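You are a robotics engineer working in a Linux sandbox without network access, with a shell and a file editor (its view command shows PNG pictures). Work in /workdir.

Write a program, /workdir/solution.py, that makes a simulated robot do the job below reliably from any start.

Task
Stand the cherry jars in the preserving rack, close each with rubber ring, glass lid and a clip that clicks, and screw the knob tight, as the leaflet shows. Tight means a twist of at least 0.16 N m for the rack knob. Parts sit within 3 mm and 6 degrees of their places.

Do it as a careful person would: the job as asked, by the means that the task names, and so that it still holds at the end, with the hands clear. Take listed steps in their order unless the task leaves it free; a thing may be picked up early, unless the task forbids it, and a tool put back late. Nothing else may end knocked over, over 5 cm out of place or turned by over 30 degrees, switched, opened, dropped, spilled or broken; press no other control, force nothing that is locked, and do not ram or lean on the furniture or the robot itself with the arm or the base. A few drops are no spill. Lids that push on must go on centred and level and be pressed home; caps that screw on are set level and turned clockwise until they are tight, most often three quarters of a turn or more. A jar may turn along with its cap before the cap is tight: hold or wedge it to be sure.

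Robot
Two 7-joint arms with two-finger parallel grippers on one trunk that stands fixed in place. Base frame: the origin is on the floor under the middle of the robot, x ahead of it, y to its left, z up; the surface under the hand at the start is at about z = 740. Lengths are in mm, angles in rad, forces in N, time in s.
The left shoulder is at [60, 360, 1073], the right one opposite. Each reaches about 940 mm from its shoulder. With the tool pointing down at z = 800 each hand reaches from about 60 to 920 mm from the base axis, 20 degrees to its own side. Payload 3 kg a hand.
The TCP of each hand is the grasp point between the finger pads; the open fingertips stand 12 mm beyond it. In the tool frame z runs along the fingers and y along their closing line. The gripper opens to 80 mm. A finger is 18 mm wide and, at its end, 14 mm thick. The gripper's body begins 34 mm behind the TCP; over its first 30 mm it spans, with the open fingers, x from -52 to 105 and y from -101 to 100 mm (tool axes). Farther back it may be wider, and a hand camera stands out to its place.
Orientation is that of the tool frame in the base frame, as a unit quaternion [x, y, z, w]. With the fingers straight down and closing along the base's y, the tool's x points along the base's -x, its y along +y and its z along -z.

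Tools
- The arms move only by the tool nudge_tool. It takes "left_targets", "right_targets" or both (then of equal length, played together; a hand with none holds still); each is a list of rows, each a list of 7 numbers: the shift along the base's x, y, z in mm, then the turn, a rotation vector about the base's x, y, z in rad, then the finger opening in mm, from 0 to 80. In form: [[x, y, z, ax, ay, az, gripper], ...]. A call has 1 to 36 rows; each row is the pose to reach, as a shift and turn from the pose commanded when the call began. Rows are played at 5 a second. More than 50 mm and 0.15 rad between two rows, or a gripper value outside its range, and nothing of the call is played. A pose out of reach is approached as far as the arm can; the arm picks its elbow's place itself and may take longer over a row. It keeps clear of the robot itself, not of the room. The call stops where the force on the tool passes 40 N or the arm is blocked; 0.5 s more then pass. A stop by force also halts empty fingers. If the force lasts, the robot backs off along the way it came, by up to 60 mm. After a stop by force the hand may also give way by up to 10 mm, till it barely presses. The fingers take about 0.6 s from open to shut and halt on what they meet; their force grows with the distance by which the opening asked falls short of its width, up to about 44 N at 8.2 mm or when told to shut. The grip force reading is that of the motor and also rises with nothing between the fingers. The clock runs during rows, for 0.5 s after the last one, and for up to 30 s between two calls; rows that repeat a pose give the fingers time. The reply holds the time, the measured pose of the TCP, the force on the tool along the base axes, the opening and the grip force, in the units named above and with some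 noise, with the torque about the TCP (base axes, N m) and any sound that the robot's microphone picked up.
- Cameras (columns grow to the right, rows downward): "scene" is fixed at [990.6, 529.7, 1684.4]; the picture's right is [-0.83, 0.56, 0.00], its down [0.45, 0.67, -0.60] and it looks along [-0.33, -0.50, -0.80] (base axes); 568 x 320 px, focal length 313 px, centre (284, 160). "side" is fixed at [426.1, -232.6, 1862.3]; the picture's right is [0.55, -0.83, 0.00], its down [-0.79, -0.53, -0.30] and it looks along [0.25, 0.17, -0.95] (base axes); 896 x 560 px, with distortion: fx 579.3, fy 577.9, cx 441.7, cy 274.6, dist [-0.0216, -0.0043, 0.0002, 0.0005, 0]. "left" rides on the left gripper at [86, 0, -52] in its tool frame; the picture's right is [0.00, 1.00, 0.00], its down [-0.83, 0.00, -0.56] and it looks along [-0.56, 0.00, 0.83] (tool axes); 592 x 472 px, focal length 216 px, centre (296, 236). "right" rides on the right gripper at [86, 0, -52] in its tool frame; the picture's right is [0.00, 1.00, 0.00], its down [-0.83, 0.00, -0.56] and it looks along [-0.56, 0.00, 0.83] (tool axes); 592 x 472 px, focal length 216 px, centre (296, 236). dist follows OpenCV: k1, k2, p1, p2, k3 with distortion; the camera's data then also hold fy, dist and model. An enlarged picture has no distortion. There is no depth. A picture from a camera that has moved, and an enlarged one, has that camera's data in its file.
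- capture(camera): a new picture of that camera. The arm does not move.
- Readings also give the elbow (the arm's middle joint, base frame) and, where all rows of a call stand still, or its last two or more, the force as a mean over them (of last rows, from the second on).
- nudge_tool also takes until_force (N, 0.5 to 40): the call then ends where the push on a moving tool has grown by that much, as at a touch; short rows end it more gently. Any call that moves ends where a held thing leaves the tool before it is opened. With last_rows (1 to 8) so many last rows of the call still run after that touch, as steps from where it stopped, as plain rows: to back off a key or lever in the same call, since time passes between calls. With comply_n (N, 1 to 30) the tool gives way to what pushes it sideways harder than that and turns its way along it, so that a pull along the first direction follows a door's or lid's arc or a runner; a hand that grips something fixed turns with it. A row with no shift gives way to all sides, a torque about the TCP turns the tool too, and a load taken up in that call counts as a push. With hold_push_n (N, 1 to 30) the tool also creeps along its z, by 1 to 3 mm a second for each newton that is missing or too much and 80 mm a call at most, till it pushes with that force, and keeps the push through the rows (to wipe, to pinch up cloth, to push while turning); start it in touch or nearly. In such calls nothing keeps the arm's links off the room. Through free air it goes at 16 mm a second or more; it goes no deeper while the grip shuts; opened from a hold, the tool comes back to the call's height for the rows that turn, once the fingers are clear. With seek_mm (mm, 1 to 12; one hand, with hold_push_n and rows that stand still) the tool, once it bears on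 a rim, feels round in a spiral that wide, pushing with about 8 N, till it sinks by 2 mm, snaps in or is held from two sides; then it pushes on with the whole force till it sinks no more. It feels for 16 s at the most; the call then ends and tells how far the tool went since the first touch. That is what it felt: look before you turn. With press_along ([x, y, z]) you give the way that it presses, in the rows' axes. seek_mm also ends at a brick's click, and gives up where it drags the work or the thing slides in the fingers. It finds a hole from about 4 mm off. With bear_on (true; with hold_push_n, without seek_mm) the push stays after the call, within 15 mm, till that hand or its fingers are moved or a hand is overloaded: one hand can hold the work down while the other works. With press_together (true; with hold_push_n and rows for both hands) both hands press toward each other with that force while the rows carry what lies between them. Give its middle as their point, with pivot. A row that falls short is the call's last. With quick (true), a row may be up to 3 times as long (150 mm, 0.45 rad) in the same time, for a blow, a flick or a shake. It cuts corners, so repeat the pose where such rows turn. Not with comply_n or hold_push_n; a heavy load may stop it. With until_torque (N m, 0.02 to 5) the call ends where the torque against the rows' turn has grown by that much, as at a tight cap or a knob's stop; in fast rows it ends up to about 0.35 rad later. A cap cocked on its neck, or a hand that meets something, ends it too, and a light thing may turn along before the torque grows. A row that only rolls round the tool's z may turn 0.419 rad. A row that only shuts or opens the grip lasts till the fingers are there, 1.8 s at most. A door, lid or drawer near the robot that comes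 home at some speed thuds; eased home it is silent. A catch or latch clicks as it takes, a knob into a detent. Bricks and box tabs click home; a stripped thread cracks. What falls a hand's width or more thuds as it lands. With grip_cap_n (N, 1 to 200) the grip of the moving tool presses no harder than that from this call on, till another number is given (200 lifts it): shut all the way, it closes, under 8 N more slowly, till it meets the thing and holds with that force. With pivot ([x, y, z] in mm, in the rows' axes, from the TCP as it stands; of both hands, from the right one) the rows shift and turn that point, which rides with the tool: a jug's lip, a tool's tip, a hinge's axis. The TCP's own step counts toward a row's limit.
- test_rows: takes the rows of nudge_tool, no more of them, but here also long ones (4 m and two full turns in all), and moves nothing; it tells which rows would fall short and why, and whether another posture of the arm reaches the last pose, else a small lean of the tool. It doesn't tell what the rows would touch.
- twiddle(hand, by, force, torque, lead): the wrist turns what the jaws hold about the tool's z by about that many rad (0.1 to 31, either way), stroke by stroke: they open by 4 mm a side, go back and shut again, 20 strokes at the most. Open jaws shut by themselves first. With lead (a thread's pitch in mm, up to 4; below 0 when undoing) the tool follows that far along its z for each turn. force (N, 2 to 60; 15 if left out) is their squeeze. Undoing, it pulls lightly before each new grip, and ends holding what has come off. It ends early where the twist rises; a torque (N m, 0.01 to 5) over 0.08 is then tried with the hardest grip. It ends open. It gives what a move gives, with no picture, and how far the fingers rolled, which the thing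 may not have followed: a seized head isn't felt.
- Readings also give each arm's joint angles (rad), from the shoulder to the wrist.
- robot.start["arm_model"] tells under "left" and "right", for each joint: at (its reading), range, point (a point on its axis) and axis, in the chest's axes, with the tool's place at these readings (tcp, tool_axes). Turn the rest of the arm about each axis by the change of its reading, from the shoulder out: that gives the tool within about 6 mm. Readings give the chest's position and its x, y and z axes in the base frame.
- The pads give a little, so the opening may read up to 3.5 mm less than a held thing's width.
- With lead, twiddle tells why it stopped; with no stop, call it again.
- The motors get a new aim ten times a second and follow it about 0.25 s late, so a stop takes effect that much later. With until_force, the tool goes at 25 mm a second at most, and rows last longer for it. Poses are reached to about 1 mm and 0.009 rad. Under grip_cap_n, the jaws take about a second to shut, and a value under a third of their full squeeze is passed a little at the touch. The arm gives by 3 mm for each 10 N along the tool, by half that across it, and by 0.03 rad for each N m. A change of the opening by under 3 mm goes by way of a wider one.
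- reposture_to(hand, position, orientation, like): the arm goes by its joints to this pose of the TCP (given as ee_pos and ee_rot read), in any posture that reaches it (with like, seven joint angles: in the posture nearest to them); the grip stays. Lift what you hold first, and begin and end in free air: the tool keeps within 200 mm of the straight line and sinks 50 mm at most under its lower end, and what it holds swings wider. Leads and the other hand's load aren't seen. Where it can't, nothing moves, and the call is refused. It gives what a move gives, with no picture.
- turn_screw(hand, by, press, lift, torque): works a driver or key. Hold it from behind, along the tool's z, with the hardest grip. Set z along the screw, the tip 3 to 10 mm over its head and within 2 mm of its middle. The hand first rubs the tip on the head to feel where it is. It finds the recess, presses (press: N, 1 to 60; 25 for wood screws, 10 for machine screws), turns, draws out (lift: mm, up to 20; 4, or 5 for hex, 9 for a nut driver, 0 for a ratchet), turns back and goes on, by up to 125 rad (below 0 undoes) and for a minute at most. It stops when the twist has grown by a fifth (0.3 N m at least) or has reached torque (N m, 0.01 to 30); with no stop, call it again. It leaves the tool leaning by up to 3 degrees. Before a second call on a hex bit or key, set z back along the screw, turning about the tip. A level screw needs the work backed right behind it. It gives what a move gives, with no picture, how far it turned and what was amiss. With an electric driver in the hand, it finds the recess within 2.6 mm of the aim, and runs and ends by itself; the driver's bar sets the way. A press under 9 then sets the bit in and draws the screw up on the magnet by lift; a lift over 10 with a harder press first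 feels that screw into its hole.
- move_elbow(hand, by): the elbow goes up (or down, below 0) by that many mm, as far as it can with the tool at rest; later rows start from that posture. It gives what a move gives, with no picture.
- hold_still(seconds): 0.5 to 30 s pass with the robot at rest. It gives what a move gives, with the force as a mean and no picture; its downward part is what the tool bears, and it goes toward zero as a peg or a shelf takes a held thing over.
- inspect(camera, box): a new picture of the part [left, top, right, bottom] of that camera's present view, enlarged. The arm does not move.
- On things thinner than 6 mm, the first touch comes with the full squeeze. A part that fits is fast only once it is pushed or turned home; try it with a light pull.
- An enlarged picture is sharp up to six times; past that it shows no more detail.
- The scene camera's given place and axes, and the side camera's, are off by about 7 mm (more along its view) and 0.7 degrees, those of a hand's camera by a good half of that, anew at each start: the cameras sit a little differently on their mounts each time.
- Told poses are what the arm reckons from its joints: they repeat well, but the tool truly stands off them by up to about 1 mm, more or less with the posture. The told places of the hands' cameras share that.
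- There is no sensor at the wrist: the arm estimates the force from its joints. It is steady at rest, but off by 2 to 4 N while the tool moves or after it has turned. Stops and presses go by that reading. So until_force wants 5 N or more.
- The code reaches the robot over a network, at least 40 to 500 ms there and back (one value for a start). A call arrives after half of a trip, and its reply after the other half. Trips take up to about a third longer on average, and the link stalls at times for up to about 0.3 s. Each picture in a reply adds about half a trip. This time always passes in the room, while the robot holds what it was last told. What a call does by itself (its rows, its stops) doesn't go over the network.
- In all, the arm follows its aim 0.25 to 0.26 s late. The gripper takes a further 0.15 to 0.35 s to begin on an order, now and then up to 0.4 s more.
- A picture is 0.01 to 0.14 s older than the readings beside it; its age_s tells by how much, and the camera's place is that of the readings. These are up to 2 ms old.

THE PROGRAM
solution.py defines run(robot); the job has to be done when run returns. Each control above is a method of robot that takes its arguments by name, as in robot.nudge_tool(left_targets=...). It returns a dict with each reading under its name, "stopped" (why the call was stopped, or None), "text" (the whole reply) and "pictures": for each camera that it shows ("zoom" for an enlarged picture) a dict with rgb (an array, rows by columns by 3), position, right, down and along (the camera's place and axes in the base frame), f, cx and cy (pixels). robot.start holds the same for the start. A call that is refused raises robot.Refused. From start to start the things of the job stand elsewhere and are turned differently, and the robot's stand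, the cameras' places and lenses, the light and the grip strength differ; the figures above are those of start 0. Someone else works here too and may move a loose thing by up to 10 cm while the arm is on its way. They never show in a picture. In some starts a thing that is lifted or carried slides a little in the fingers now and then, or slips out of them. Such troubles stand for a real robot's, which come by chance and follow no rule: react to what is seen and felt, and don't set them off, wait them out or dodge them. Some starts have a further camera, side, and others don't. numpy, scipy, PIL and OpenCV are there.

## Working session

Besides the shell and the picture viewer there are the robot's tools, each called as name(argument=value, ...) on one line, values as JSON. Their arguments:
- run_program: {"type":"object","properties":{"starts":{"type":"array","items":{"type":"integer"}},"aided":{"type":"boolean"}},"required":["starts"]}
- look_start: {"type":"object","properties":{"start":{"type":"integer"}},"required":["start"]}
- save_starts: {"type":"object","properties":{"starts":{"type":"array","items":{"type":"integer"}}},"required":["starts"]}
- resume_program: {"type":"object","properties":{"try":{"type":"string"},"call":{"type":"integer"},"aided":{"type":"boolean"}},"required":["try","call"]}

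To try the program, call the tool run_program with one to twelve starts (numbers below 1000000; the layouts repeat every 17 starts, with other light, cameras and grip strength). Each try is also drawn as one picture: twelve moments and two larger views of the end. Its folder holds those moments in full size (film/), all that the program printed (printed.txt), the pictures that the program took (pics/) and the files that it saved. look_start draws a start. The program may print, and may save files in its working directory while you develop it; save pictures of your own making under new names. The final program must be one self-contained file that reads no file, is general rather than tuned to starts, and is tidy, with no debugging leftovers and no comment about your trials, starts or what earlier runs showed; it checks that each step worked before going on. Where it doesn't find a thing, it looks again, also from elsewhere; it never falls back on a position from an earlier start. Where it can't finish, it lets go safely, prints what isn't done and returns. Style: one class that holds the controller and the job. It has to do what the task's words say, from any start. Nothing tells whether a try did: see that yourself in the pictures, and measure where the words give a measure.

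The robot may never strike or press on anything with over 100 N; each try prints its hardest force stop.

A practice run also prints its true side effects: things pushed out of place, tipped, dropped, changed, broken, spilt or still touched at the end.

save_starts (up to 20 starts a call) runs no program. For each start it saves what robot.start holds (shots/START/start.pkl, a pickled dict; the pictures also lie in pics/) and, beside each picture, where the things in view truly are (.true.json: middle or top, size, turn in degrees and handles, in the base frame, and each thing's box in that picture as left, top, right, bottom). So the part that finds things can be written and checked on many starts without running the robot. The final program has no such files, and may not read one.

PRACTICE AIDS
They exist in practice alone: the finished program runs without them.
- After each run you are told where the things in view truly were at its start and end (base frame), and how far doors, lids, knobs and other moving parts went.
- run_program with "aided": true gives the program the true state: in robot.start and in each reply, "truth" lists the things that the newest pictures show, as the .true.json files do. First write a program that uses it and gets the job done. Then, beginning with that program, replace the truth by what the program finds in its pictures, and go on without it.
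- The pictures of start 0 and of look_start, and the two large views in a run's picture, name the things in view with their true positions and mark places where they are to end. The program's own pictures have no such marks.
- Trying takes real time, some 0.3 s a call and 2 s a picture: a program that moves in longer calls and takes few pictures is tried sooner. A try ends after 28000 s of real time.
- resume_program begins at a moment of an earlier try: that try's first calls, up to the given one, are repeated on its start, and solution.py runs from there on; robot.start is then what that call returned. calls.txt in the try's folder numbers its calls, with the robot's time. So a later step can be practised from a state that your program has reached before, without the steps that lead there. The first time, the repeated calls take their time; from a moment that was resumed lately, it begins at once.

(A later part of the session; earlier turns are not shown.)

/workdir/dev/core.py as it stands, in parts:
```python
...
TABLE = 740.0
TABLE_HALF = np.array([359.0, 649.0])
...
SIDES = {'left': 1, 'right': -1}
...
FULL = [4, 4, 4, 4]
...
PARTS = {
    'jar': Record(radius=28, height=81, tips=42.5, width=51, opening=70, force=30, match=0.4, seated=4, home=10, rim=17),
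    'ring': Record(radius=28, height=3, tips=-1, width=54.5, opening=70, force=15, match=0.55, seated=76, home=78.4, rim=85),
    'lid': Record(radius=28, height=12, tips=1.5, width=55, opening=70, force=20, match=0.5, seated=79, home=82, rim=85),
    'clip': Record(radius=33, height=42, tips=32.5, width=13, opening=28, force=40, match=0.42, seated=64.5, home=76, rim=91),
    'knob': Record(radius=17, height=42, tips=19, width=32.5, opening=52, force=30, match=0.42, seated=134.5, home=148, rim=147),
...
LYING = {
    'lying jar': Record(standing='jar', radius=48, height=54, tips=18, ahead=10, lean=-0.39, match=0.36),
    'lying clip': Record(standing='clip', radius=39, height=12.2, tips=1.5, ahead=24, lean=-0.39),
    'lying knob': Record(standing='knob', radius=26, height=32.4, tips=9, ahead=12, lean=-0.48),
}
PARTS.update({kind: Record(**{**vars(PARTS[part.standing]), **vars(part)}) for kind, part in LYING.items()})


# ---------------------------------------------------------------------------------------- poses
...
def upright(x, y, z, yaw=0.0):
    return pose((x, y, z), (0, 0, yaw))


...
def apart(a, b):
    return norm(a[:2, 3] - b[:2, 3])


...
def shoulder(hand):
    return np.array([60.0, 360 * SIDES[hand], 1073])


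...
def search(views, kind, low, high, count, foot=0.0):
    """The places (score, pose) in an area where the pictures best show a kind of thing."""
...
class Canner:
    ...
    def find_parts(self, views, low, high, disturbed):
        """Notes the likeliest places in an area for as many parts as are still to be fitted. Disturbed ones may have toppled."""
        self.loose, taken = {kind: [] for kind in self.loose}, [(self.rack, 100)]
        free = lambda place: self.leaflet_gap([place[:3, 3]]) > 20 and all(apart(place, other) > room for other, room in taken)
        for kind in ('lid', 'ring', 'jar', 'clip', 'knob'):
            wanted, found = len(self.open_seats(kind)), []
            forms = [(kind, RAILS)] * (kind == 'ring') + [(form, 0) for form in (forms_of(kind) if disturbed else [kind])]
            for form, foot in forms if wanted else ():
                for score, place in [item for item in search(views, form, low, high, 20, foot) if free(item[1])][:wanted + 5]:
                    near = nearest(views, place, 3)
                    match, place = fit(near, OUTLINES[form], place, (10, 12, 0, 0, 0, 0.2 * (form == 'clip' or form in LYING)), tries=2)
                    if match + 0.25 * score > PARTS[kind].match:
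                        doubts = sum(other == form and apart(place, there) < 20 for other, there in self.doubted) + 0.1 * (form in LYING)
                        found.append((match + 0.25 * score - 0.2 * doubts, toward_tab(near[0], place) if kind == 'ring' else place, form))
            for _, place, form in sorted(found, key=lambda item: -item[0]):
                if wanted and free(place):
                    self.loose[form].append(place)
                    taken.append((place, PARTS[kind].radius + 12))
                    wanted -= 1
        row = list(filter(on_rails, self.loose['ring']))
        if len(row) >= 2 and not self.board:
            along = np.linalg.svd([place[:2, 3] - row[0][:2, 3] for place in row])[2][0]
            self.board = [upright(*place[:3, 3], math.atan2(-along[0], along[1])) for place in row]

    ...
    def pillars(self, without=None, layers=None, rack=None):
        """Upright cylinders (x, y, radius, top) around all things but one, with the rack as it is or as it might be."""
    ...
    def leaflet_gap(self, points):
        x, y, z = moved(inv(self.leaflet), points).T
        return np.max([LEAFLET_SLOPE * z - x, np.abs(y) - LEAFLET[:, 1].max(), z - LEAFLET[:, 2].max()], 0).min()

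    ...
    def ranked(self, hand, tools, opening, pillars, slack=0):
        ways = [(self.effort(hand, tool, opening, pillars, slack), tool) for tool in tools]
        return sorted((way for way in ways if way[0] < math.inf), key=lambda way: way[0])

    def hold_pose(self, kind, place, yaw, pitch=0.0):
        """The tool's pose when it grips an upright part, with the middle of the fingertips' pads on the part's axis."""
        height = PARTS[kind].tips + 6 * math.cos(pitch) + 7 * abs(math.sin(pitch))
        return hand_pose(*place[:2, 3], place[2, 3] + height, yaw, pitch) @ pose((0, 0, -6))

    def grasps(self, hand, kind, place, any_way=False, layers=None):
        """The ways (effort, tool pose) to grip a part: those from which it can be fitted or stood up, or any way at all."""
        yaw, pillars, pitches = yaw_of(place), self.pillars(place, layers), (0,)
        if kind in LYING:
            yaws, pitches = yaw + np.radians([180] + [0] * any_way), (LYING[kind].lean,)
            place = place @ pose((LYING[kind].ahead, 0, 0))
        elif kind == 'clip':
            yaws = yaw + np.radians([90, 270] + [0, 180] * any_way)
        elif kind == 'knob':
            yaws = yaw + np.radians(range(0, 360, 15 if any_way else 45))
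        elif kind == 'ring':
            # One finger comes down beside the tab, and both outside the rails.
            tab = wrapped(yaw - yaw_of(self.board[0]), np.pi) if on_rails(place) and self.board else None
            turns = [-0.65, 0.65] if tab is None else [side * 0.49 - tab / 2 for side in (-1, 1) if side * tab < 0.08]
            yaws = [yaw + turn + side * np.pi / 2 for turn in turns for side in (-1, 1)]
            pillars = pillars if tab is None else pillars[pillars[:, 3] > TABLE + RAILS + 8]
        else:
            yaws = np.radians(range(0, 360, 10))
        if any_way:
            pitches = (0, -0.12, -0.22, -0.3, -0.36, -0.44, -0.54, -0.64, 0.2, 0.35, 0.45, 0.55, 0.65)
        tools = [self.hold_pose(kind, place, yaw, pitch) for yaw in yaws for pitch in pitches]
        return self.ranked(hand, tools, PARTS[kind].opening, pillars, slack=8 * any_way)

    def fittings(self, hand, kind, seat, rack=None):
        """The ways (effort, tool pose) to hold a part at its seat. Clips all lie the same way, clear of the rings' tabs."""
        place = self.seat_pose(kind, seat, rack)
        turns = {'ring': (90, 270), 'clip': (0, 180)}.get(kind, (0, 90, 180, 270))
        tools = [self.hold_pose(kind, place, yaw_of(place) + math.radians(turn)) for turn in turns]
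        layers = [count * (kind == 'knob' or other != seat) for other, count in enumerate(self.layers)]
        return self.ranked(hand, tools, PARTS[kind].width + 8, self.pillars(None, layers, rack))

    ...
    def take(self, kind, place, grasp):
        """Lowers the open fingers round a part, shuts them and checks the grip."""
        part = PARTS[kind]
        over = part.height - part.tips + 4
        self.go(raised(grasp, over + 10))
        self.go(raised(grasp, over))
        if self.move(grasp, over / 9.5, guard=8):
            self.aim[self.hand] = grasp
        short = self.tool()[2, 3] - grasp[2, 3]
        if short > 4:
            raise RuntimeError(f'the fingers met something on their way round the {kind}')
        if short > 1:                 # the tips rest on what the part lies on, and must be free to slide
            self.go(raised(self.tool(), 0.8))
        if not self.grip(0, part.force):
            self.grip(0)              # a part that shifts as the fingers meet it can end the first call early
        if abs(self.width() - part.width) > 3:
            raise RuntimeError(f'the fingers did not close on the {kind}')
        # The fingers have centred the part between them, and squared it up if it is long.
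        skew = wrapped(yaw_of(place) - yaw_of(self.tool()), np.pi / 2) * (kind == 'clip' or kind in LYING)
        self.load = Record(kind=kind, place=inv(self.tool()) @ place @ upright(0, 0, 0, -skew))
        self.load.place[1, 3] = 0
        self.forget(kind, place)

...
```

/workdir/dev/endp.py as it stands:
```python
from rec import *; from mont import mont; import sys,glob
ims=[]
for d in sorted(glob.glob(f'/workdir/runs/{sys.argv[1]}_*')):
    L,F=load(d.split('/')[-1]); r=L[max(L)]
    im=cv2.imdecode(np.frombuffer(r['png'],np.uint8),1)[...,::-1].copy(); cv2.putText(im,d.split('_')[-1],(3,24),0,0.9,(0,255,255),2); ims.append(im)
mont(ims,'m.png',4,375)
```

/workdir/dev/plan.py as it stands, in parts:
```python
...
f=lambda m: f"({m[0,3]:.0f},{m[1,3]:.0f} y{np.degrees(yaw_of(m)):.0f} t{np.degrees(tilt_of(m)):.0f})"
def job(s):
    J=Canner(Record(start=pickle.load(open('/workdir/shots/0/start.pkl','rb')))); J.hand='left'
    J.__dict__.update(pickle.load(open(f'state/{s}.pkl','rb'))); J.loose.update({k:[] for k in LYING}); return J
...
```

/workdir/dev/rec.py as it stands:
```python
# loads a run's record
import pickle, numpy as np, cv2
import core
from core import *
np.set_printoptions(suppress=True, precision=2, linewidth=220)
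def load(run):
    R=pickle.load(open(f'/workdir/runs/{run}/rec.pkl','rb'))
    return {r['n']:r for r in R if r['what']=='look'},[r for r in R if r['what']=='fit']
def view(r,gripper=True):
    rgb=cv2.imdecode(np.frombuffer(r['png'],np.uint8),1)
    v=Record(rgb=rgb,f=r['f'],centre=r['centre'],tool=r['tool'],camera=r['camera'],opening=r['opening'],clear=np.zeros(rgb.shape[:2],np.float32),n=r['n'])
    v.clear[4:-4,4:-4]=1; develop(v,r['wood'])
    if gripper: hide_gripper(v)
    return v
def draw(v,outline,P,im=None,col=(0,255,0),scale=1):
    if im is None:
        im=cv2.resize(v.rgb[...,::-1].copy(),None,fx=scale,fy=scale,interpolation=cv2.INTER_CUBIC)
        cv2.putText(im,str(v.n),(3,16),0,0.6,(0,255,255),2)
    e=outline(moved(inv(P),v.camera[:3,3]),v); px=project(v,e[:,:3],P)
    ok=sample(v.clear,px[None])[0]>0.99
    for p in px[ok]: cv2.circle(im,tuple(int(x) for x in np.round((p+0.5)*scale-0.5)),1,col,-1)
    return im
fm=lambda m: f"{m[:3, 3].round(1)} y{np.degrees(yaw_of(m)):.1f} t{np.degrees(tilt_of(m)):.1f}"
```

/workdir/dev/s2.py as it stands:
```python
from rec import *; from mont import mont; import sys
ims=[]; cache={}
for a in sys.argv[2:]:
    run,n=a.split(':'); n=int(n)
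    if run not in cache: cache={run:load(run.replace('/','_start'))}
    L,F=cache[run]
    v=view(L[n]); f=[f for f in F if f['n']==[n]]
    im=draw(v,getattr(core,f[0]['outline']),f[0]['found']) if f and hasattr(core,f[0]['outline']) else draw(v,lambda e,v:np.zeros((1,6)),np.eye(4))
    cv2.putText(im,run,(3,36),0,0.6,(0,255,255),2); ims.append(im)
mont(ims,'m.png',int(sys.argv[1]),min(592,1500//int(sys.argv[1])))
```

View /workdir/runs/023_start26/film.png

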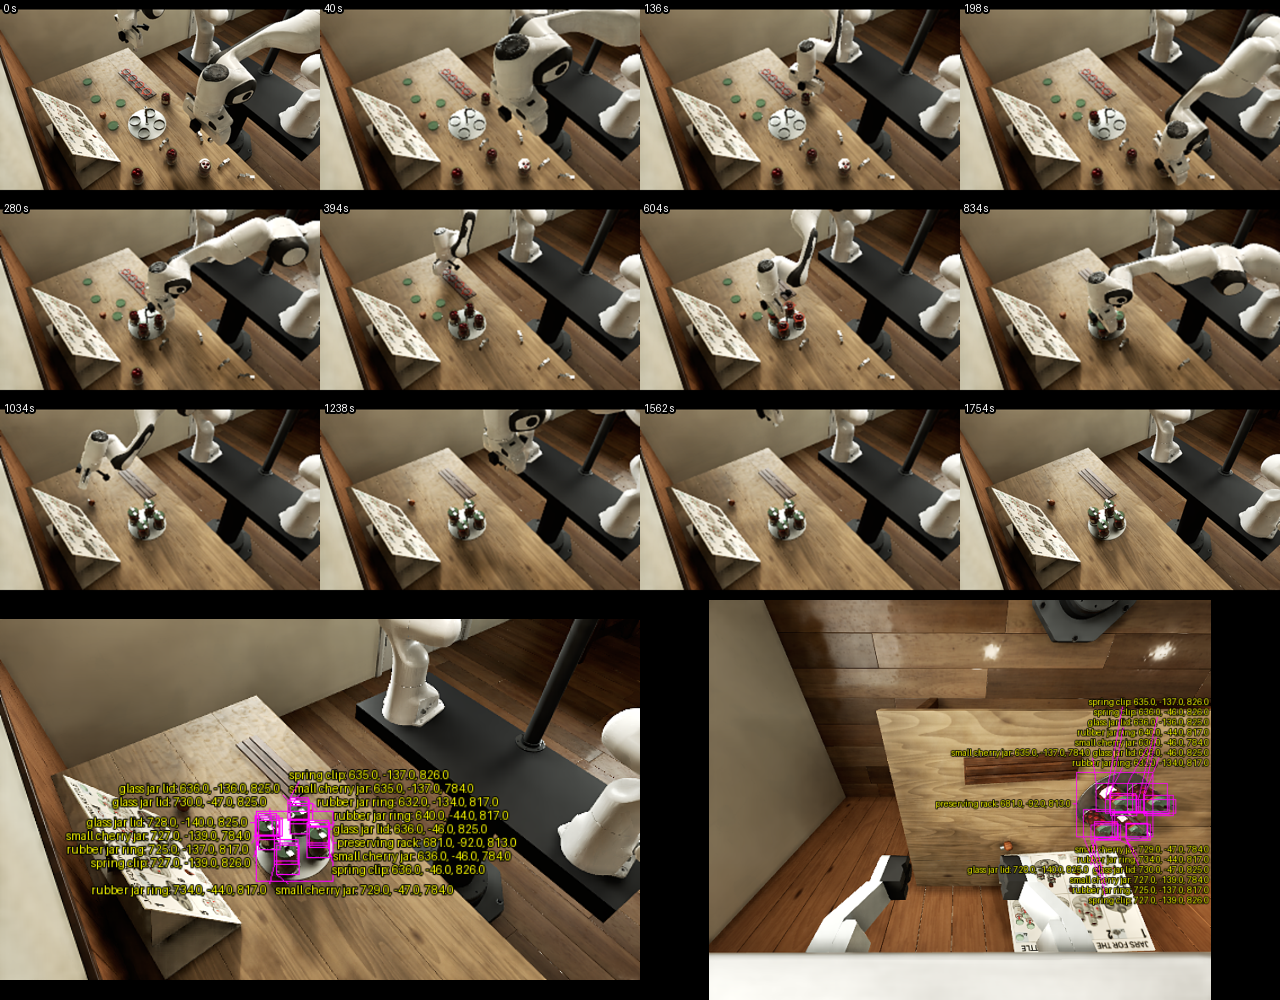

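```bash
cd /workdir/dev; python3 - <<'E'
s=open('job.py').read()
old=s[s.index("        if any_way:\n            pitches = (0, -0.12"):s.index("    def fittings(self")]
new='''        if any_way:
            pitches = (0, -0.12, -0.22, -0.3, -0.36, -0.44, -0.54, -0.64, 0.2, 0.35, 0.45, 0.55, 0.65)
        # Where there is no room to grip a long part squarely, the fingers come down askew and turn it as they shut.
        for skew in (0, 0.2, 0.4) if any_way and kind in LONG else (0,):
            tools = [self.hold_pose(kind, place, yaw + turn, pitch) for yaw in yaws for turn in {skew, -skew} for pitch in pitches]
            if ways := self.ranked(hand, tools, PARTS[kind].opening, pillars, slack=8 * any_way):
                return ways
        return []

'''
s=s.replace(old,new).replace("* (kind == 'clip' or kind in LYING)","* (kind in LONG)").replace("0.2 * (form == 'clip' or form in LYING)","0.2 * (form in LONG)")
open('job.py','w').write(s)
h=open('head.py').read()
h=h.replace("for kind, part in LYING.items()})\n","for kind, part in LYING.items()})\nLONG = ('clip', *LYING)\n")
open('head.py','w').write(h)
E
cat head.py job.py > core.py
cat > mc.py <<'E'
# how many fallen parts can be gripped at all
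from plan import *
import core, collections
J=job(9); J.layers=list(FULL); J.loose={k:[] for k in J.loose}
p=upright(867,-390,TABLE,math.radians(114)); print('start 26:',[(round(e),f(t)) for e,t in J.grasps('right','lying knob',p,True)[:3]])
r=np.random.default_rng(1); LONG0=core.LONG
for kind in ('lying knob','lying clip'):
    c=collections.Counter(); rest=[]
    while sum(c.values())<250:
        J=job(r.integers(17)); src=J.loose[kind[6:]]; o=src[r.integers(len(src))]; J.layers=list(FULL) if 'knob' in kind else [3]*4; J.loose={k:[] for k in J.loose}
        xy=o[:2,3]+r.normal(0,60,2); p=upright(*xy,TABLE,r.uniform(-3.14,3.14)); P=J.pillars()
        if (norm(P[:,:2]-xy,axis=1)-P[:,2]).min()<20 or J.leaflet_gap([p[:3,3]])<20 or (np.abs(xy-J.table[:2,3])>TABLE_HALF).any(): continue
        core.LONG=(); a=any(J.grasps(h,kind,p,True) for h in SIDES); core.LONG=LONG0
        b=a or any(J.grasps(h,kind,p,True) for h in SIDES); c[a,b]+=1
        if not b: rest.append((round(J.leaflet_gap([p[:3,3]])),round(apart(p,J.rack)),round(min(apart(p,q) for q in J.board)),round(min(norm(xy-shoulder(h)[:2]) for h in SIDES))))
    print(kind,dict(c),rest)
E
timeout 550 python3 mc.py
```

```text
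start 26: [(103, '(861,-377 y-55 t21)'), (115, '(861,-377 y-55 t25)'), (143, '(860,-376 y125 t37)')]
lying knob {(True, True): 215, (False, False): 15, (False, True): 20} [(361, 206, 78, 586), (74, 172, 291, 798), (286, 313, 71, 383), (66, 174, 374, 854), (307, 124, 96, 520), (297, 128, 123, 521), (269, 347, 77, 390), (263, 359, 84, 393), (108, 279, 333, 830), (31, 424, 389, 712), (81, 169, 317, 824), (338, 196, 72, 465), (413, 472, 79, 390), (410, 463, 71, 444), (46, 200, 317, 825)]
lying clip {(False, True): 3, (True, True): 238, (False, False): 9} [(345, 134, 279, 548), (179, 120, 356, 697), (315, 127, 302, 582), (118, 210, 441, 836), (50, 271, 517, 896), (198, 135, 284, 670), (91, 367, 590, 867), (292, 149, 341, 619), (81, 365, 597, 894)]
```

```bash
cd /workdir/dev; cat t_resume.py; (cat core.py hooks.py t_resume.py; echo "def run(robot): _go(_resume(robot, FULL, 'right'))") > ../solution.py; sed -n '385,390p' ../runs/023_start26/calls.txt | cut -c1-120
```

```text
# ---- practice harness: takes up a resumed try with the given layers
def _resume(robot, layers, hand):
    r = _Robot(robot)
    start = dict(robot.start)
    start['pictures'] = {h: robot.capture(camera=h)['pictures'][h] for h in SIDES}
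    start['left_joint angles'], start['right_joint angles'] = [0.099, -0.026, 0.131, 2.105, 0.005, 1.063, 0.229], [0.161, 0.171, 0.08, 1.948, -0.016, 1.023, 0.248]
    r.start = start
    job = _S.job = Canner(r); job.reading = robot.start
    job.layers, job.hand = list(layers), hand
    job.opening = {h: robot.start[h + '_grip_width'] for h in SIDES}
    s0 = job.survey; job.survey = lambda attempt: s0(attempt + 1)
    return job
def _go(job):
    t = time.time()
    try: job.run()
    except BaseException: _p('CRASH', traceback.format_exc()); print('CRASH'); raise
    finally:
        _p('END', job.layers, job.tight, 'calls', _S.n, 'sim', job.reading['t'], 'real', round(time.time() - t)); pickle.dump(_REC, open('rec.pkl', 'wb'))
385 985.0 s nudge_tool
386 986.3 s nudge_tool
387 988.0 s nudge_tool
388 990.9 s nudge_tool
389 991.2 s capture
390 993.8 s nudge_tool
```

resume_program(try="023_start26", call=387)

```text
start 26: the program ran to its end; ended at 1425 s after 91 calls; force stops 0; side effects: none; picture: runs/024_start26/film.png
truly, at the start (base frame, mm): preserving rack middle [681.0, -92.0, 813.0], turned -91.0 degrees; small cherry jar middle [617.0, 272.0, 780.0], turned 26.0 degrees; rubber jar ring middle [568.0, -278.0, 757.0], turned -6.0 degrees; glass jar lid middle [832.0, -407.0, 746.0], turned 95.0 degrees; small cherry jar middle [700.0, 145.0, 780.0], turned -169.0 degrees; rubber jar ring middle [572.0, -351.0, 757.0], turned 14.0 degrees; glass jar lid middle [834.0, -180.0, 746.0], turned 90.0 degrees; small cherry jar middle [872.0, 133.0, 780.0], turned -56.0 degrees; rubber jar ring middle [577.0, -426.0, 757.0], turned 9.0 degrees; glass jar lid middle [729.0, -296.0, 746.0], turned -80.0 degrees; small cherry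 jar middle [518.0, -152.0, 780.0], turned 132.0 degrees; rubber jar ring middle [582.0, -503.0, 757.0], turned -11.0 degrees; glass jar lid middle [815.0, -571.0, 746.0], turned -160.0 degrees; spring clip middle [683.0, 64.0, 761.0], turned 17.0 degrees; spring clip middle [517.0, 135.0, 761.0], turned -114.0 degrees; spring clip middle [522.0, 301.0, 761.0], turned -178.0 degrees
truly, at the end (base frame, mm): preserving rack middle [681.0, -92.0, 813.0], turned -91.0 degrees; small cherry jar middle [729.0, -47.0, 784.0], turned -55.0 degrees; rubber jar ring middle [632.0, -133.0, 817.0], turned 146.0 degrees; glass jar lid middle [636.0, -46.0, 825.0], turned 95.0 degrees; small cherry jar middle [636.0, -46.0, 784.0], turned -140.0 degrees; rubber jar ring middle [734.0, -44.0, 817.0], turned 33.0 degrees; glass jar lid middle [730.0, -47.0, 825.0], turned 119.0 degrees; small cherry jar middle [635.0, -137.0, 784.0], turned -37.0 degrees; rubber jar ring middle [640.0, -44.0, 817.0], turned 28.0 degrees; glass jar lid middle [727.0, -140.0, 825.0], turned -90.0 degrees; small cherry jar middle [727.0, -139.0, 784.0], turned 111.0 degrees; rubber jar ring middle [724.0, -137.0, 817.0], turned 143.0 degrees; glass jar lid middle [636.0, -136.0, 825.0], turned -141.0 degrees; spring clip middle [636.0, -46.0, 826.0], turned 89.0 degrees; spring clip middle [727.0, -139.0, 826.0], turned -91.0 degrees; spring clip middle [635.0, -137.0, 826.0], turned -91.0 degrees
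```

```bash
cd /workdir/runs/024_start26; grep -v 'fit survey\|nudge.* 11[45][0-9]\.\|^   \(jar\|ring\|lid\|clip\)$\|^free_hand\|^survey\|  table\|fit pick knob_o\|fit pick lying' log.txt | cut -c1-170 | tail -n +14 | head -90
```

```text
  fit pick recognise lying knob q0.53 [ 866.4 -389.2  740. ] y114.7 t0.0
stand_up lying knob [ 866.4 -389.2  740. ] y114.7 t0.0
fetch lying knob
pick right lying knob [ 866.4 -389.2  740. ] y114.7 t0.0 [ 860.1 -376.6  762.7] y-53.8 t20.6
    29 nudge 1080.2 r [858.4, -379.7, 930.2] F [-1.5, 1.0, 1.4] w 52.4 0.0 J0.3 
    30 nudge 1081.7 r [860.6, -376.5, 929.5] F [-0.6, -0.1, 1.0] w 52.4 0.1 J0.1 
    31 nudge 1087.9 r [859.3, -376.7, 799.9] F [1.1, 1.4, -0.4] w 52.4 0.0 J0.2 
  fit pick recognise lying knob q0.56 [ 866.7 -389.5  740. ] y114.8 t0.0
take lying knob [ 866.7 -389.5  740. ] y114.8 t0.0 [ 860.4 -376.9  762.7] y-53.7 t20.6
    33 nudge 1106.1 r [860.3, -377.5, 799.7] F [1.2, 0.4, -0.4] w 52.4 0.0 J0.2 
    34 nudge 1107.4 r [860.2, -376.4, 790.1] F [-0.5, -0.3, 0.5] w 52.4 0.1 J0.2 
    35 nudge 1110.4 r [860.6, -377.0, 762.6] F [1.7, 0.6, -2.1] w 52.4 0.1 J0.2 
    36 nudge 1112.5 r [860.6, -377.0, 762.8] F [1.4, 1.0, -2.1] w 33.2 27.0 J0.2 
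set_down [ 852.8 -393.5  762.8] y0.0 t20.8
    37 nudge 1117.0 r [860.1, -377.1, 937.9] F [0.6, 1.3, -2.0] w 33.2 27.1 J0.1 
    38 nudge 1119.7 r [853.3, -394.0, 938.5] F [1.3, 0.5, -1.9] w 33.2 26.6 J-0.5 
    39 nudge 1126.0 r [852.8, -393.2, 807.7] F [0.0, 0.3, 1.7] w 33.2 25.9 J-0.4 
measure_load
  fit measure_load lying knob [40] q0.37 [ 866.7 -393.5  785.1] y179.6 t0.2 d [-0.32  0.07  0.04] [ 0.03  0.05 -0.35]
    41 nudge 1129.3 r [853.1, -393.2, 777.8] F [-0.2, -0.8, -2.1] w 33.2 26.3 J-0.4 
    42 nudge 1132.4 r [853.5, -393.7, 762.9] F [1.2, -1.2, 3.6] w 33.2 26.7 J-0.4 
    43 nudge 1134.5 r [853.4, -393.7, 762.9] F [1.4, -0.2, -0.8] w 43.3 0.2 J-0.4 
    44 nudge 1136.7 r [852.6, -393.9, 928.3] F [0.0, 0.3, 0.1] w 43.3 0.0 J-0.5 
stand_up lying knob [ 867.3 -393.6  740. ] y179.9 t0.0
pick right lying knob [ 867.3 -393.6  740. ] y179.9 t0.0 [ 852.6 -393.6  762.9] y-0.1 t27.5
    45 nudge 1138.5 r [852.4, -393.9, 929.0] F [0.1, 0.6, 0.4] w 52.2 0.2 J-0.5 
  fit pick recognise lying knob q0.60 [ 869.9 -372.4  740. ] y175.2 t0.0
take lying knob [ 869.9 -372.4  740. ] y175.2 t0.0 [ 855.1 -371.2  762.9] y-4.8 t27.5
    48 nudge 1163.1 r [855.1, -369.9, 800.2] F [0.4, -0.2, 1.4] w 52.2 0.0 J-0.2 
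    49 nudge 1164.4 r [855.1, -371.1, 790.5] F [-0.1, -0.6, 0.4] w 52.2 0.2 J-0.2 
    50 nudge 1167.4 r [854.8, -372.0, 762.5] F [-1.2, 0.5, -0.3] w 52.2 0.0 J-0.1 
    51 nudge 1169.5 r [854.8, -372.0, 762.6] F [-1.3, 0.5, -0.4] w 32.3 27.6 J-0.1 
set_down [ 766.4 -359.9  776. ] y-90.2 t62.4
    52 nudge 1173.3 r [854.8, -372.0, 938.1] F [0.1, -0.8, -1.0] w 32.3 27.2 J-0.3 
    53 nudge 1174.9 r [794.7, -371.6, 938.1] F [-0.2, -1.1, 0.0] w 32.3 27.6 J-0.3 
    54 nudge 1178.4 r [750.8, -365.8, 943.9] F [-1.2, -0.4, 0.2] w 32.3 27.0 J-0.3 
    55 nudge 1182.0 r [706.5, -360.2, 950.8] F [-1.1, -2.3, -0.3] w 32.3 27.6 J-0.8 
    56 nudge 1183.5 r [766.0, -359.5, 950.8] F [-3.1, -2.5, -1.4] w 32.3 27.3 J-0.7 
    57 nudge 1189.7 r [766.7, -359.6, 821.3] F [0.8, -1.2, 0.1] w 32.3 27.4 J-0.7 
measure_load
  fit measure_load knob_outline [58] q0.43 [ 766.4 -353.4  786.1] y179.4 t0.1 d [0.03 0.22 0.59] [-0.04 -0.01 -0.72]
    59 nudge 1192.9 r [766.7, -359.7, 790.4] F [0.2, 0.8, 0.9] w 32.3 27.1 J-0.6 
    60 nudge 1195.8 r [766.7, -359.8, 777.5] F [1.8, 0.1, 0.1] w 32.3 26.8 J-0.6 stopped in row 10 (right hand): the force on the tool changed by as much as was asked; th
    61 nudge 1197.2 r [766.7, -359.8, 777.5] F [1.9, 0.0, 0.4] w 42.3 0.0 J-0.6 
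    62 nudge 1199.5 r [766.5, -359.7, 938.5] F [1.3, 1.0, 0.2] w 42.3 0.1 J-0.7 
pick right knob [ 766.7 -353.6  740. ] y179.5 t0.0 [ 766.7 -353.6  771. ] y-0.5 t0.0
    63 nudge 1201.5 r [706.9, -359.5, 938.9] F [0.8, 2.0, -0.8] w 52.4 0.1 J-0.8 
    64 nudge 1204.8 r [707.2, -356.2, 932.7] F [0.4, 1.6, -1.3] w 52.4 0.0 J-0.4 
    65 nudge 1208.1 r [706.9, -354.0, 926.5] F [3.4, 2.5, -0.8] w 52.4 0.1 J-0.4 
    66 nudge 1209.5 r [765.8, -353.4, 926.7] F [1.8, 1.9, -0.4] w 52.4 0.0 J-0.3 
    67 nudge 1215.4 r [766.5, -353.5, 808.3] F [1.4, 0.3, 0.4] w 52.4 0.0 J-0.3 
take knob [ 766.7 -354.4  739.7] y175.2 t0.0 [ 766.7 -354.4  770.7] y-4.8 t0.0
    69 nudge 1219.5 r [766.6, -355.3, 807.4] F [0.4, 0.1, -0.5] w 52.4 0.1 J-0.3 
    70 nudge 1220.7 r [766.7, -354.5, 797.2] F [-0.6, 0.6, -0.3] w 52.4 0.1 J-0.3 
    71 nudge 1223.8 r [766.9, -354.3, 770.9] F [0.4, -0.9, -0.3] w 52.4 0.1 J-0.2 
    72 nudge 1225.9 r [766.9, -354.3, 770.7] F [0.7, -0.9, -0.5] w 32.5 28.6 J-0.2 
put_on knob 0
    73 nudge 1228.2 r [766.8, -354.1, 946.2] F [1.6, 0.1, -0.5] w 32.5 28.0 J-0.3 
    74 nudge 1230.9 r [680.9, -93.7, 958.2] F [1.0, 0.1, -0.2] w 32.5 28.2 J-0.1 
    75 nudge 1232.6 r [680.8, -94.4, 943.1] F [0.4, -0.6, -0.2] w 32.5 28.1 J-0.1 
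measure_load
  fit measure_load knob_outline [76] q0.70 [680.6 -94.4 913.1] y178.8 t0.2 d [-0.12  0.21  0.55] [ 0.13 -0.27 -0.11]
find_seat knob 0
  fit find_seat stud_outline [77] q0.67 [681.3 -91.8 740.3] y-1.1 t0.0 d [0.72 2.2  0.33] [-0.  0. -0.]
    78 nudge 1236.4 r [681.8, -91.7, 932.0] F [-0.7, -0.5, 0.2] w 32.5 28.5 J-0.1 
    79 nudge 1237.8 r [680.9, -91.3, 922.7] F [-0.3, 0.0, -0.2] w 32.5 29.0 J-0.1 
    80 nudge 1240.1 r [681.3, -91.6, 913.2] F [0.5, -0.3, 0.7] w 32.5 28.0 J-0.1 stopped in row 7 (right hand): the force on the tool changed by as much as was asked; the
screw_tight
    81 twidd 1306.3 r [681.3, -91.6, 908.5] F [-0.4, -0.2, -1.0] w 50.5 0.0 J0.7  fingers rolled: 17.104 strokes: 6
    82 twidd 1373.1 r [681.2, -91.3, 904.3] F [-1.1, -0.1, -0.3] w 50.5 0.1 J0.9  fingers rolled: 16.057 strokes: 6
    83 twidd 1411.6 r [681.4, -91.4, 903.6] F [2.1, -0.1, -1.1] w 50.1 0.1 J0.0 the twist at the wrist rose to the torque asked for fingers rolled: 4.538 strokes: 4
find_fitted knob 0
    84 nudge 1414.4 r [681.0, -91.9, 947.0] F [0.0, -0.3, 1.4] w 50.1 0.1 J-0.0 
  fit find_fitted knob_outline [85] q0.63 [681.4 -92.2 875. ] y134.9 t0.0 d [-0.38  0.29  0.21] [ 0.    0.   -8.16]
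    86 nudge 1418.9 r [680.7, -91.6, 1046.8] F [-1.0, 0.8, 0.6] w 50.1 0.0 J-0.0 
END [4, 4, 4, 4] True calls 89 sim 1425.1 real 673
```

```bash
cd /workdir/runs; python3 - <<'E'
import glob,re,numpy as np
first=[];later=[]
for d in sorted(glob.glob('023_start*')):
    L=open(d+'/log.txt').read().split('\n'); new=False
    for l in L:
        if l.startswith('put_on'): new=True
        if 'find_seat rack' in l:
            q=float(re.search(r' q(\S+)',l).group(1)); (first if new else later).append(q); new=False
    T='\n'.join(L)
    print(d,'snaps',T.count('snap'),'torque',T.count('torque asked'),[l for l in L if l.startswith('END')], [l[l.index('q0'):][:30] for l in L if 'find_fitted knob_o' in l][-1:])
    for i,l in enumerate(L):
        if l.startswith('SETBACK') and '26' not in d:
            pk=[m for m in L[:i] if m.startswith('pick')][-1]; ft=[m for m in L[:i] if m.startswith('  fit')][-1]
            k=pk.split()[2]; nx=[m for m in L[i:] if m.startswith('   '+k) or m.startswith('   lying')][:1]; pv=[m for m in L[:i] if m.startswith('   '+k)][-1:]
            g=lambda s:[tuple(round(float(v)) for v in a.split()[:2]) for a in re.findall(r'\[([^\]]+)\] y',s)]
            print('    ',l[:45],g(pk)[0],re.search(r' q(\S+)',ft).group(1),'before',g(pv[0]),'after',g(nx[0]))
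print('high',np.percentile(first,[0,5,50,100]),'near',np.percentile(later,[0,5,50,100]))
E
cd ../dev; python3 endp.py 023
```

```text
023_start102 snaps 4 torque 1 ['END [4, 4, 4, 4] True calls 411 sim 1102.9 real 2027'] ['q0.56 [697.   10.4 875.1] y-17']
023_start120 snaps 4 torque 1 ['END [4, 4, 4, 4] True calls 479 sim 1357.5 real 2386'] ['q0.56 [719.9 -58.4 875.6] y114']
     SETBACK 134 the jar is not where it was seen (818, 301) 0.21 before [(914, 294), (699, 304), (594, 224), (646, 130)] after [(916, 268)]
023_start18 snaps 4 torque 1 ['END [4, 4, 4, 4] True calls 526 sim 1578.0 real 2574'] ['q0.63 [738.3 -79.  874.1] y157']
     SETBACK 310 the right hand did not get clear: (797, -258) 0.80 before [(624, 9), (872, -273), (726, -302), (896, -366)] after [(895, -366), (795, -260)]
023_start19 snaps 4 torque 1 ['END [4, 4, 4, 4] True calls 392 sim 1075.1 real 2080'] ['q0.59 [448.3 -78.3 874.6] y-10']
     SETBACK 44 the jar is not where it was seen (726, -87) 0.26 before [(675, 88), (394, 387), (726, -87), (490, 104)] after [(676, 88), (395, 387), (490, 105), (773, -63)]
023_start20 snaps 4 torque 1 ['END [4, 4, 4, 4] True calls 375 sim 1022.0 real 1960'] ['q0.62 [581.    2.7 874.9] y177']
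     SETBACK 88 the jar is not where it was seen (738, 27) 0.21 before [(676, 222), (406, 503), (524, 186), (738, 27)] after [(748, -63)]
023_start21 snaps 4 torque 1 ['END [4, 4, 4, 4] True calls 360 sim 1100.5 real 1963'] ['q0.59 [593.7 -77.5 874.1] y85.']
023_start22 snaps 4 torque 1 ['END [4, 4, 4, 4] True calls 372 sim 988.2 real 1837'] ['q0.61 [521.5   3.3 874.1] y103']
023_start23 snaps 4 torque 1 ['END [4, 4, 4, 4] True calls 381 sim 1166.6 real 2063'] ['q0.63 [ 694.6 -104.6  875. ] y']
     SETBACK 232 the lid is not where it was seen (652, -416) 0.17 before [(694, -578), (771, -267), (468, -607), (652, -416)] after [(772, -267), (720, -398)]
023_start26 snaps 4 torque 0 ['END [4, 4, 4, 4] False calls 614 sim 1753.5 real 2785'] []
023_start28 snaps 4 torque 1 ['END [4, 4, 4, 4] True calls 417 sim 1075.3 real 2010'] ['q0.59 [658.1  -9.4 874.3] y148']
023_start30 snaps 4 torque 1 ['END [4, 4, 4, 4] True calls 449 sim 1285.7 real 2254'] ['q0.64 [673.4 -15.5 875.5] y135']
     SETBACK 385 the knob is not where it was seen (808, -150) 0.19 before [(816, -76)] after []
023_start33 snaps 4 torque 1 ['END [4, 4, 4, 4] True calls 438 sim 1177.9 real 2070'] ['q0.65 [668.3 -50.6 874.9] y137']
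high [0.54 0.55 0.59 0.65] near [0.46 0.48 0.55 0.62]
```

View /workdir/dev/m.png

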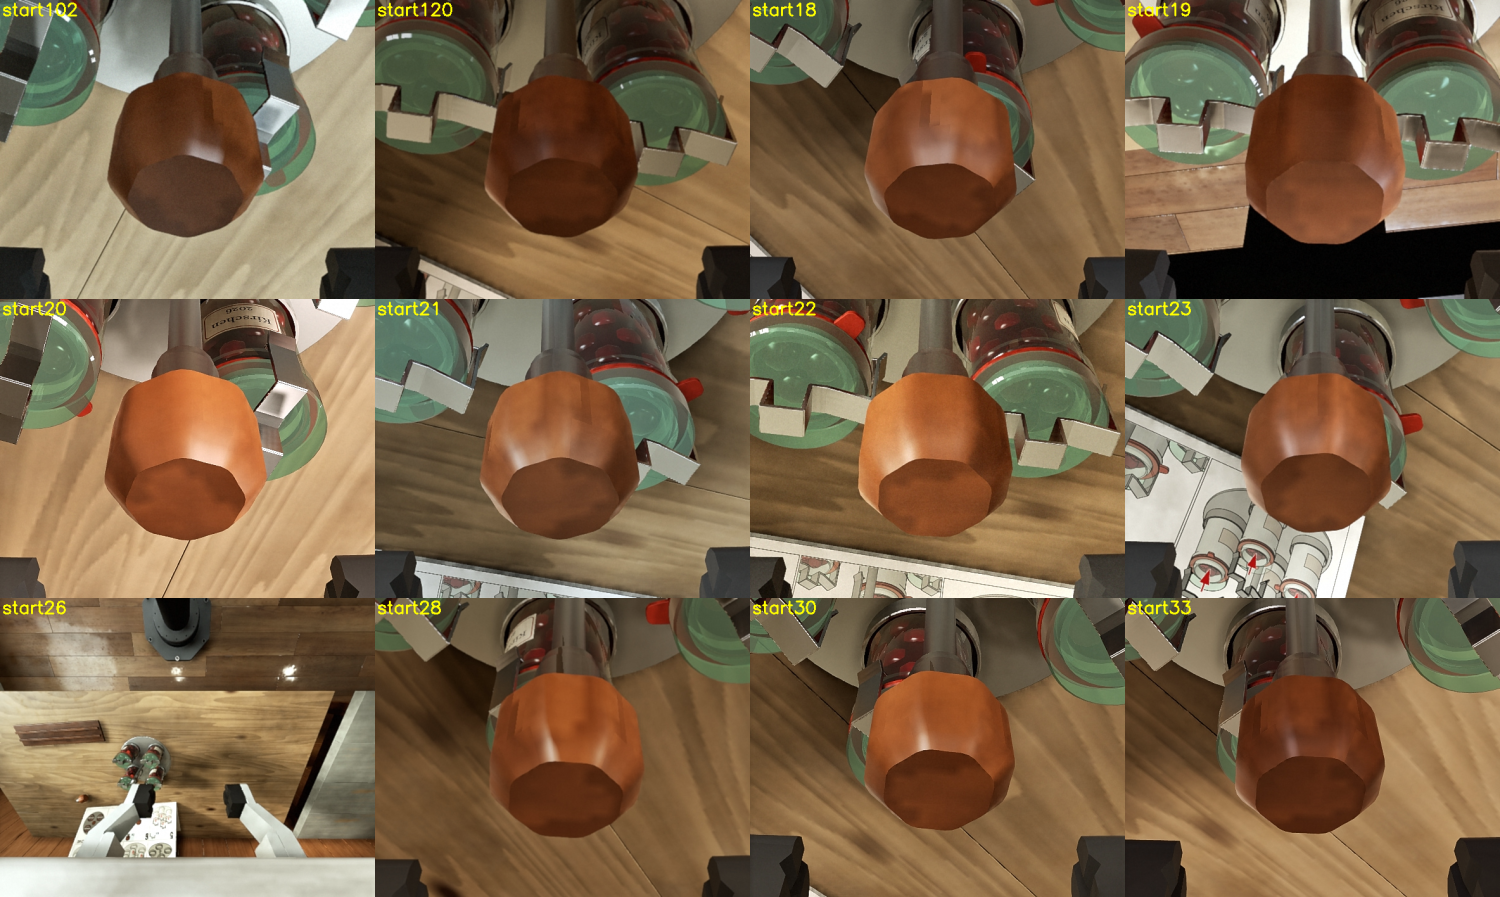

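```bash
cd /workdir/runs/023_start30; n=$(grep -n -m1 SETBACK log.txt | cut -d: -f1); sed -n "$((n-34)),\$p" log.txt | grep -v 'fit survey\|nudge.* 11[45][0-9]\.\|^   \(jar\|ring\|lid\|clip\)$\|^free_hand\|^survey\|  table\|fit pick lying' | cut -c1-190 | head -60
```

```text
  fit measure_load clip_outline [358] q0.48 [548.  149.8 785.5] y160.3 t0.1 d [-0.13 -0.3   0.33] [-0.06 -0.02  0.22]
    359 nudge 848.8 l [547.3, 150.3, 798.9] F [0.4, -0.6, 0.6] w 11.2 41.9 J-0.3 
    360 nudge 851.5 l [547.6, 149.3, 783.4] F [0.4, 0.5, -0.5] w 11.2 41.8 J-0.2 stopped in row 10 (left hand): the force on the tool changed by as much as was asked; the commanded pose now 
    361 nudge 853.0 l [547.6, 149.3, 783.3] F [0.2, 0.7, -1.3] w 21.2 0.0 J-0.2 
    362 nudge 854.9 l [547.5, 150.0, 928.0] F [0.7, -0.2, -0.6] w 21.2 0.1 J-0.5 
pick right clip [547.4 149.5 740. ] y160.3 t0.0 [547.4 149.5 784.5] y70.3 t0.0
    364 nudge 862.5 r [546.5, 149.9, 926.7] F [0.4, 0.0, -0.7] w 28.4 0.0 J1.1 
    365 nudge 868.1 r [547.9, 149.8, 807.7] F [-0.3, 0.6, 0.7] w 28.4 0.1 J1.1 
  fit pick clip_outline [366] q0.63 [546.  148.7 740.5] y160.0 t0.0 d [1.07 1.26 0.46] [ 0.    0.   -0.26]
take clip [546.  148.7 740.5] y160.0 t0.0 [546.  148.7 785. ] y70.0 t0.0
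    367 nudge 871.3 r [546.0, 149.1, 808.8] F [0.8, 0.4, 0.0] w 28.4 0.1 J1.1 
    368 nudge 872.4 r [545.6, 147.7, 798.8] F [-1.2, 2.0, 0.0] w 28.4 0.0 J1.1 
    369 nudge 875.3 r [546.2, 148.8, 784.9] F [2.3, -2.3, 0.9] w 28.4 0.0 J1.1 
    370 nudge 876.8 r [546.1, 148.8, 785.0] F [2.0, -2.0, -0.2] w 14.4 42.2 J1.1 
put_on clip 2
    371 nudge 878.9 r [546.0, 148.9, 959.8] F [1.2, -1.1, 0.7] w 14.4 41.8 J1.1 
    372 nudge 881.8 r [625.6, -56.3, 959.1] F [1.7, -0.6, 0.8] w 14.4 42.3 J1.4 
    373 nudge 884.0 r [625.4, -57.0, 926.1] F [-0.7, -0.7, 1.0] w 14.4 42.3 J1.4 
measure_load
  fit measure_load clip_outline [374] q0.61 [625.  -56.5 881.4] y87.8 t0.0 d [ 0.32 -0.19 -0.17] [-0.04 -0.07 -0.06]
find_seat clip 2
  fit find_seat lid_outline [375] q0.70 [625.2 -58.8 819.2] y-2.1 t0.0 d [ 0.33 -2.02  0.15] [-0.  0.  0.]
    376 nudge 888.0 r [625.4, -58.8, 889.9] F [0.5, 0.1, 0.7] w 14.4 42.3 J1.3 
    377 nudge 889.2 r [625.3, -58.9, 880.4] F [0.7, -0.8, 0.5] w 14.4 41.9 J1.3 
    378 nudge 892.9 r [625.8, -59.0, 849.8] F [0.3, 0.5, 4.6] w 14.4 42.3 J1.3  heard: snap
    379 nudge 895.1 r [625.7, -59.0, 849.7] F [-1.3, 0.4, -1.4] w 24.8 0.1 J1.3 
pick right knob [ 807.5 -149.6  740. ] y-0.2 t0.0 [ 807.5 -149.6  771. ] y-0.2 t0.0
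    380 nudge 896.6 r [625.0, -58.7, 926.1] F [-2.0, 1.1, -1.3] w 24.8 0.1 J1.3 
    382 repos 901.7 r [449.7, -560.1, 1148.6] F [-1.1, -0.5, -1.7] w 24.8 0.1 J0.6 
    383 nudge 905.6 r [807.9, -149.4, 927.0] F [0.1, -0.5, -1.3] w 51.6 0.1 J0.5 
    384 nudge 911.2 r [807.5, -149.6, 808.0] F [-0.5, 0.2, -0.3] w 51.6 0.1 J0.5  heard: thud
  fit pick knob_outline [385] q0.19 [ 796.3 -154.9  739.2] y-2.6 t0.0 d [-11.24  -5.33  -0.78] [ 0.    0.   -2.46]
SETBACK 385 the knob is not where it was seen
    386 nudge 915.6 r [807.3, -149.4, 927.5] F [-0.5, 0.7, -0.7] w 51.6 0.0 J0.5 
   knob
   lying knob [ 811.7 -236.3  740. ] y-5.7 t0.0
stand_up lying knob [ 811.7 -236.3  740. ] y-5.7 t0.0
fetch lying knob
pick right lying knob [ 811.7 -236.3  740. ] y-5.7 t0.0 [ 823.6 -237.5  761. ] y-5.7 t0.0
    401 nudge 966.5 r [823.3, -237.3, 926.4] F [-1.1, 0.4, -0.9] w 51.6 0.0 J0.7 
    402 nudge 972.6 r [823.7, -237.6, 798.4] F [0.2, -0.4, -0.3] w 51.6 0.0 J0.7 
  fit pick knob_outline [403] q0.24 [ 808.  -234.8  740. ] y-10.7 t0.0 d [ 0.1   0.02 -0.04] [-0.    0.    0.47]
  fit pick knob_outline [403] q0.25 [ 807.6 -234.8  740. ] y-13.6 t0.0 d [-0.11 -0.03  0.03] [-0.    0.    0.03]
  fit pick knob_outline [403] q0.25 [ 807.6 -234.8  740. ] y-103.6 t0.0 d [ 0.03 -0.11  0.03] [-0.   -0.    0.03]
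  fit pick recognise lying knob q0.69 [ 818.8 -229.3  740. ] y-80.2 t0.0
stand_up lying knob [ 818.8 -229.3  740. ] y-80.2 t0.0
pick right lying knob [ 818.8 -229.3  740. ] y-80.2 t0.0 [ 821.3 -243.8  762.9] y99.8 t27.5
    404 nudge 988.7 r [823.7, -237.1, 927.7] F [0.0, 0.4, 0.1] w 51.6 0.0 J0.7 
    405 nudge 993.2 r [821.1, -244.0, 930.0] F [-1.4, 0.1, -0.8] w 51.6 0.0 J-0.2 
    406 nudge 999.3 r [821.8, -244.1, 800.1] F [0.1, -0.3, 1.0] w 51.6 0.1 J-0.2 
  fit pick knob_outline [407] q0.22 [ 828.2 -245.7  740. ] y-91.0 t0.0 d [-0.15  0.06  0.  ] [ 0.   0.  -0.5]
  fit pick knob_outline [407] q0.22 [ 828.2 -245.7  740. ] y89.0 t0.0 d [ 0.15 -0.06  0.  ] [-0.  -0.  -0.5]
  fit pick knob_outline [407] q0.22 [ 828.2 -245.7  740. ] y-0.9 t0.0 d [ 0.06  0.16 -0.  ] [ 0.   -0.   -0.47]
  fit pick recognise lying knob q0.51 [ 818.3 -230.2  740. ] y-80.8 t0.0
take lying knob [ 818.3 -230.2  740. ] y-80.8 t0.0 [ 820.6 -244.8  762.9] y99.2 t27.5
    408 nudge 1017.0 r [820.8, -244.7, 800.7] F [-0.8, 0.0, 0.8] w 51.6 0.0 J-0.2 
    409 nudge 1018.1 r [821.1, -245.0, 790.0] F [0.3, -0.2, 0.2] w 51.6 0.1 J-0.2 
    410 nudge 1021.0 r [820.5, -244.4, 762.6] F [-0.2, -1.0, -0.3] w 51.6 0.1 J-0.2 
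    411 nudge 1022.9 r [820.4, -244.5, 762.5] F [0.1, -1.1, 0.1] w 32.8 27.5 J-0.2 
set_down [ 786.8 -235.   775.5] y-90.1 t62.5
```

```bash
cd /workdir/runs; grep -H thud 02[23]_start*/log.txt | cut -c1-125 | sed 's/log.txt: *//'; grep -n -B3 -A12 '^fetch knob' 023_start30/log.txt | cut -c1-150 | head -5;  grep -A12 '^fetch knob' 023_start30/log.txt | head -1; grep -n 'set_down' 023_start30/log.txt | cut -c1-80; cd ../dev; python3 s2.py 1 023/30:385 >/dev/null
```

```text
023_start26/385 nudge 985.0 r [805.8, -267.3, 945.6] F [1.1, 0.1, -0.3] w 0.0 27.6 J0.0 stopped in row 7 (right h
023_start30/384 nudge 911.2 r [807.5, -149.6, 808.0] F [-0.5, 0.2, -0.3] w 51.6 0.1 J0.5  heard: thud
77-   lid [ 785.9 -399.9  740. ] y0.0 t0.0 [ 658.8 -275.8  740. ] y0.0 t0.0 [ 751.6 -219.3  740. ] y0.0 t0.0 [ 648.3 -166.1  740. ] y0.0 t0.0
78-   clip [500.2 115.3 740. ] y46.2 t0.0 [501.2  40.4 740. ] y170.7 t0.0 [507.1 425.5 740. ] y159.2 t0.0 [585.5 320.3 740. ] y13.1 t0.0
79-   knob [816.2 -75.7 740. ] y-0.0 t0.0
80:fetch knob
81-pick right knob [816.2 -75.7 740. ] y-0.0 t0.0 [815.5 -75.8 771.8] y15.0 t6.9
fetch knob
91:set_down [ 807.  -149.6  772. ] y0.3 t6.9
513:set_down [547.9 150.2 784.5] y-20.0 t0.2
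619:set_down [ 786.8 -235.   775.5] y-90.1 t62.5
```

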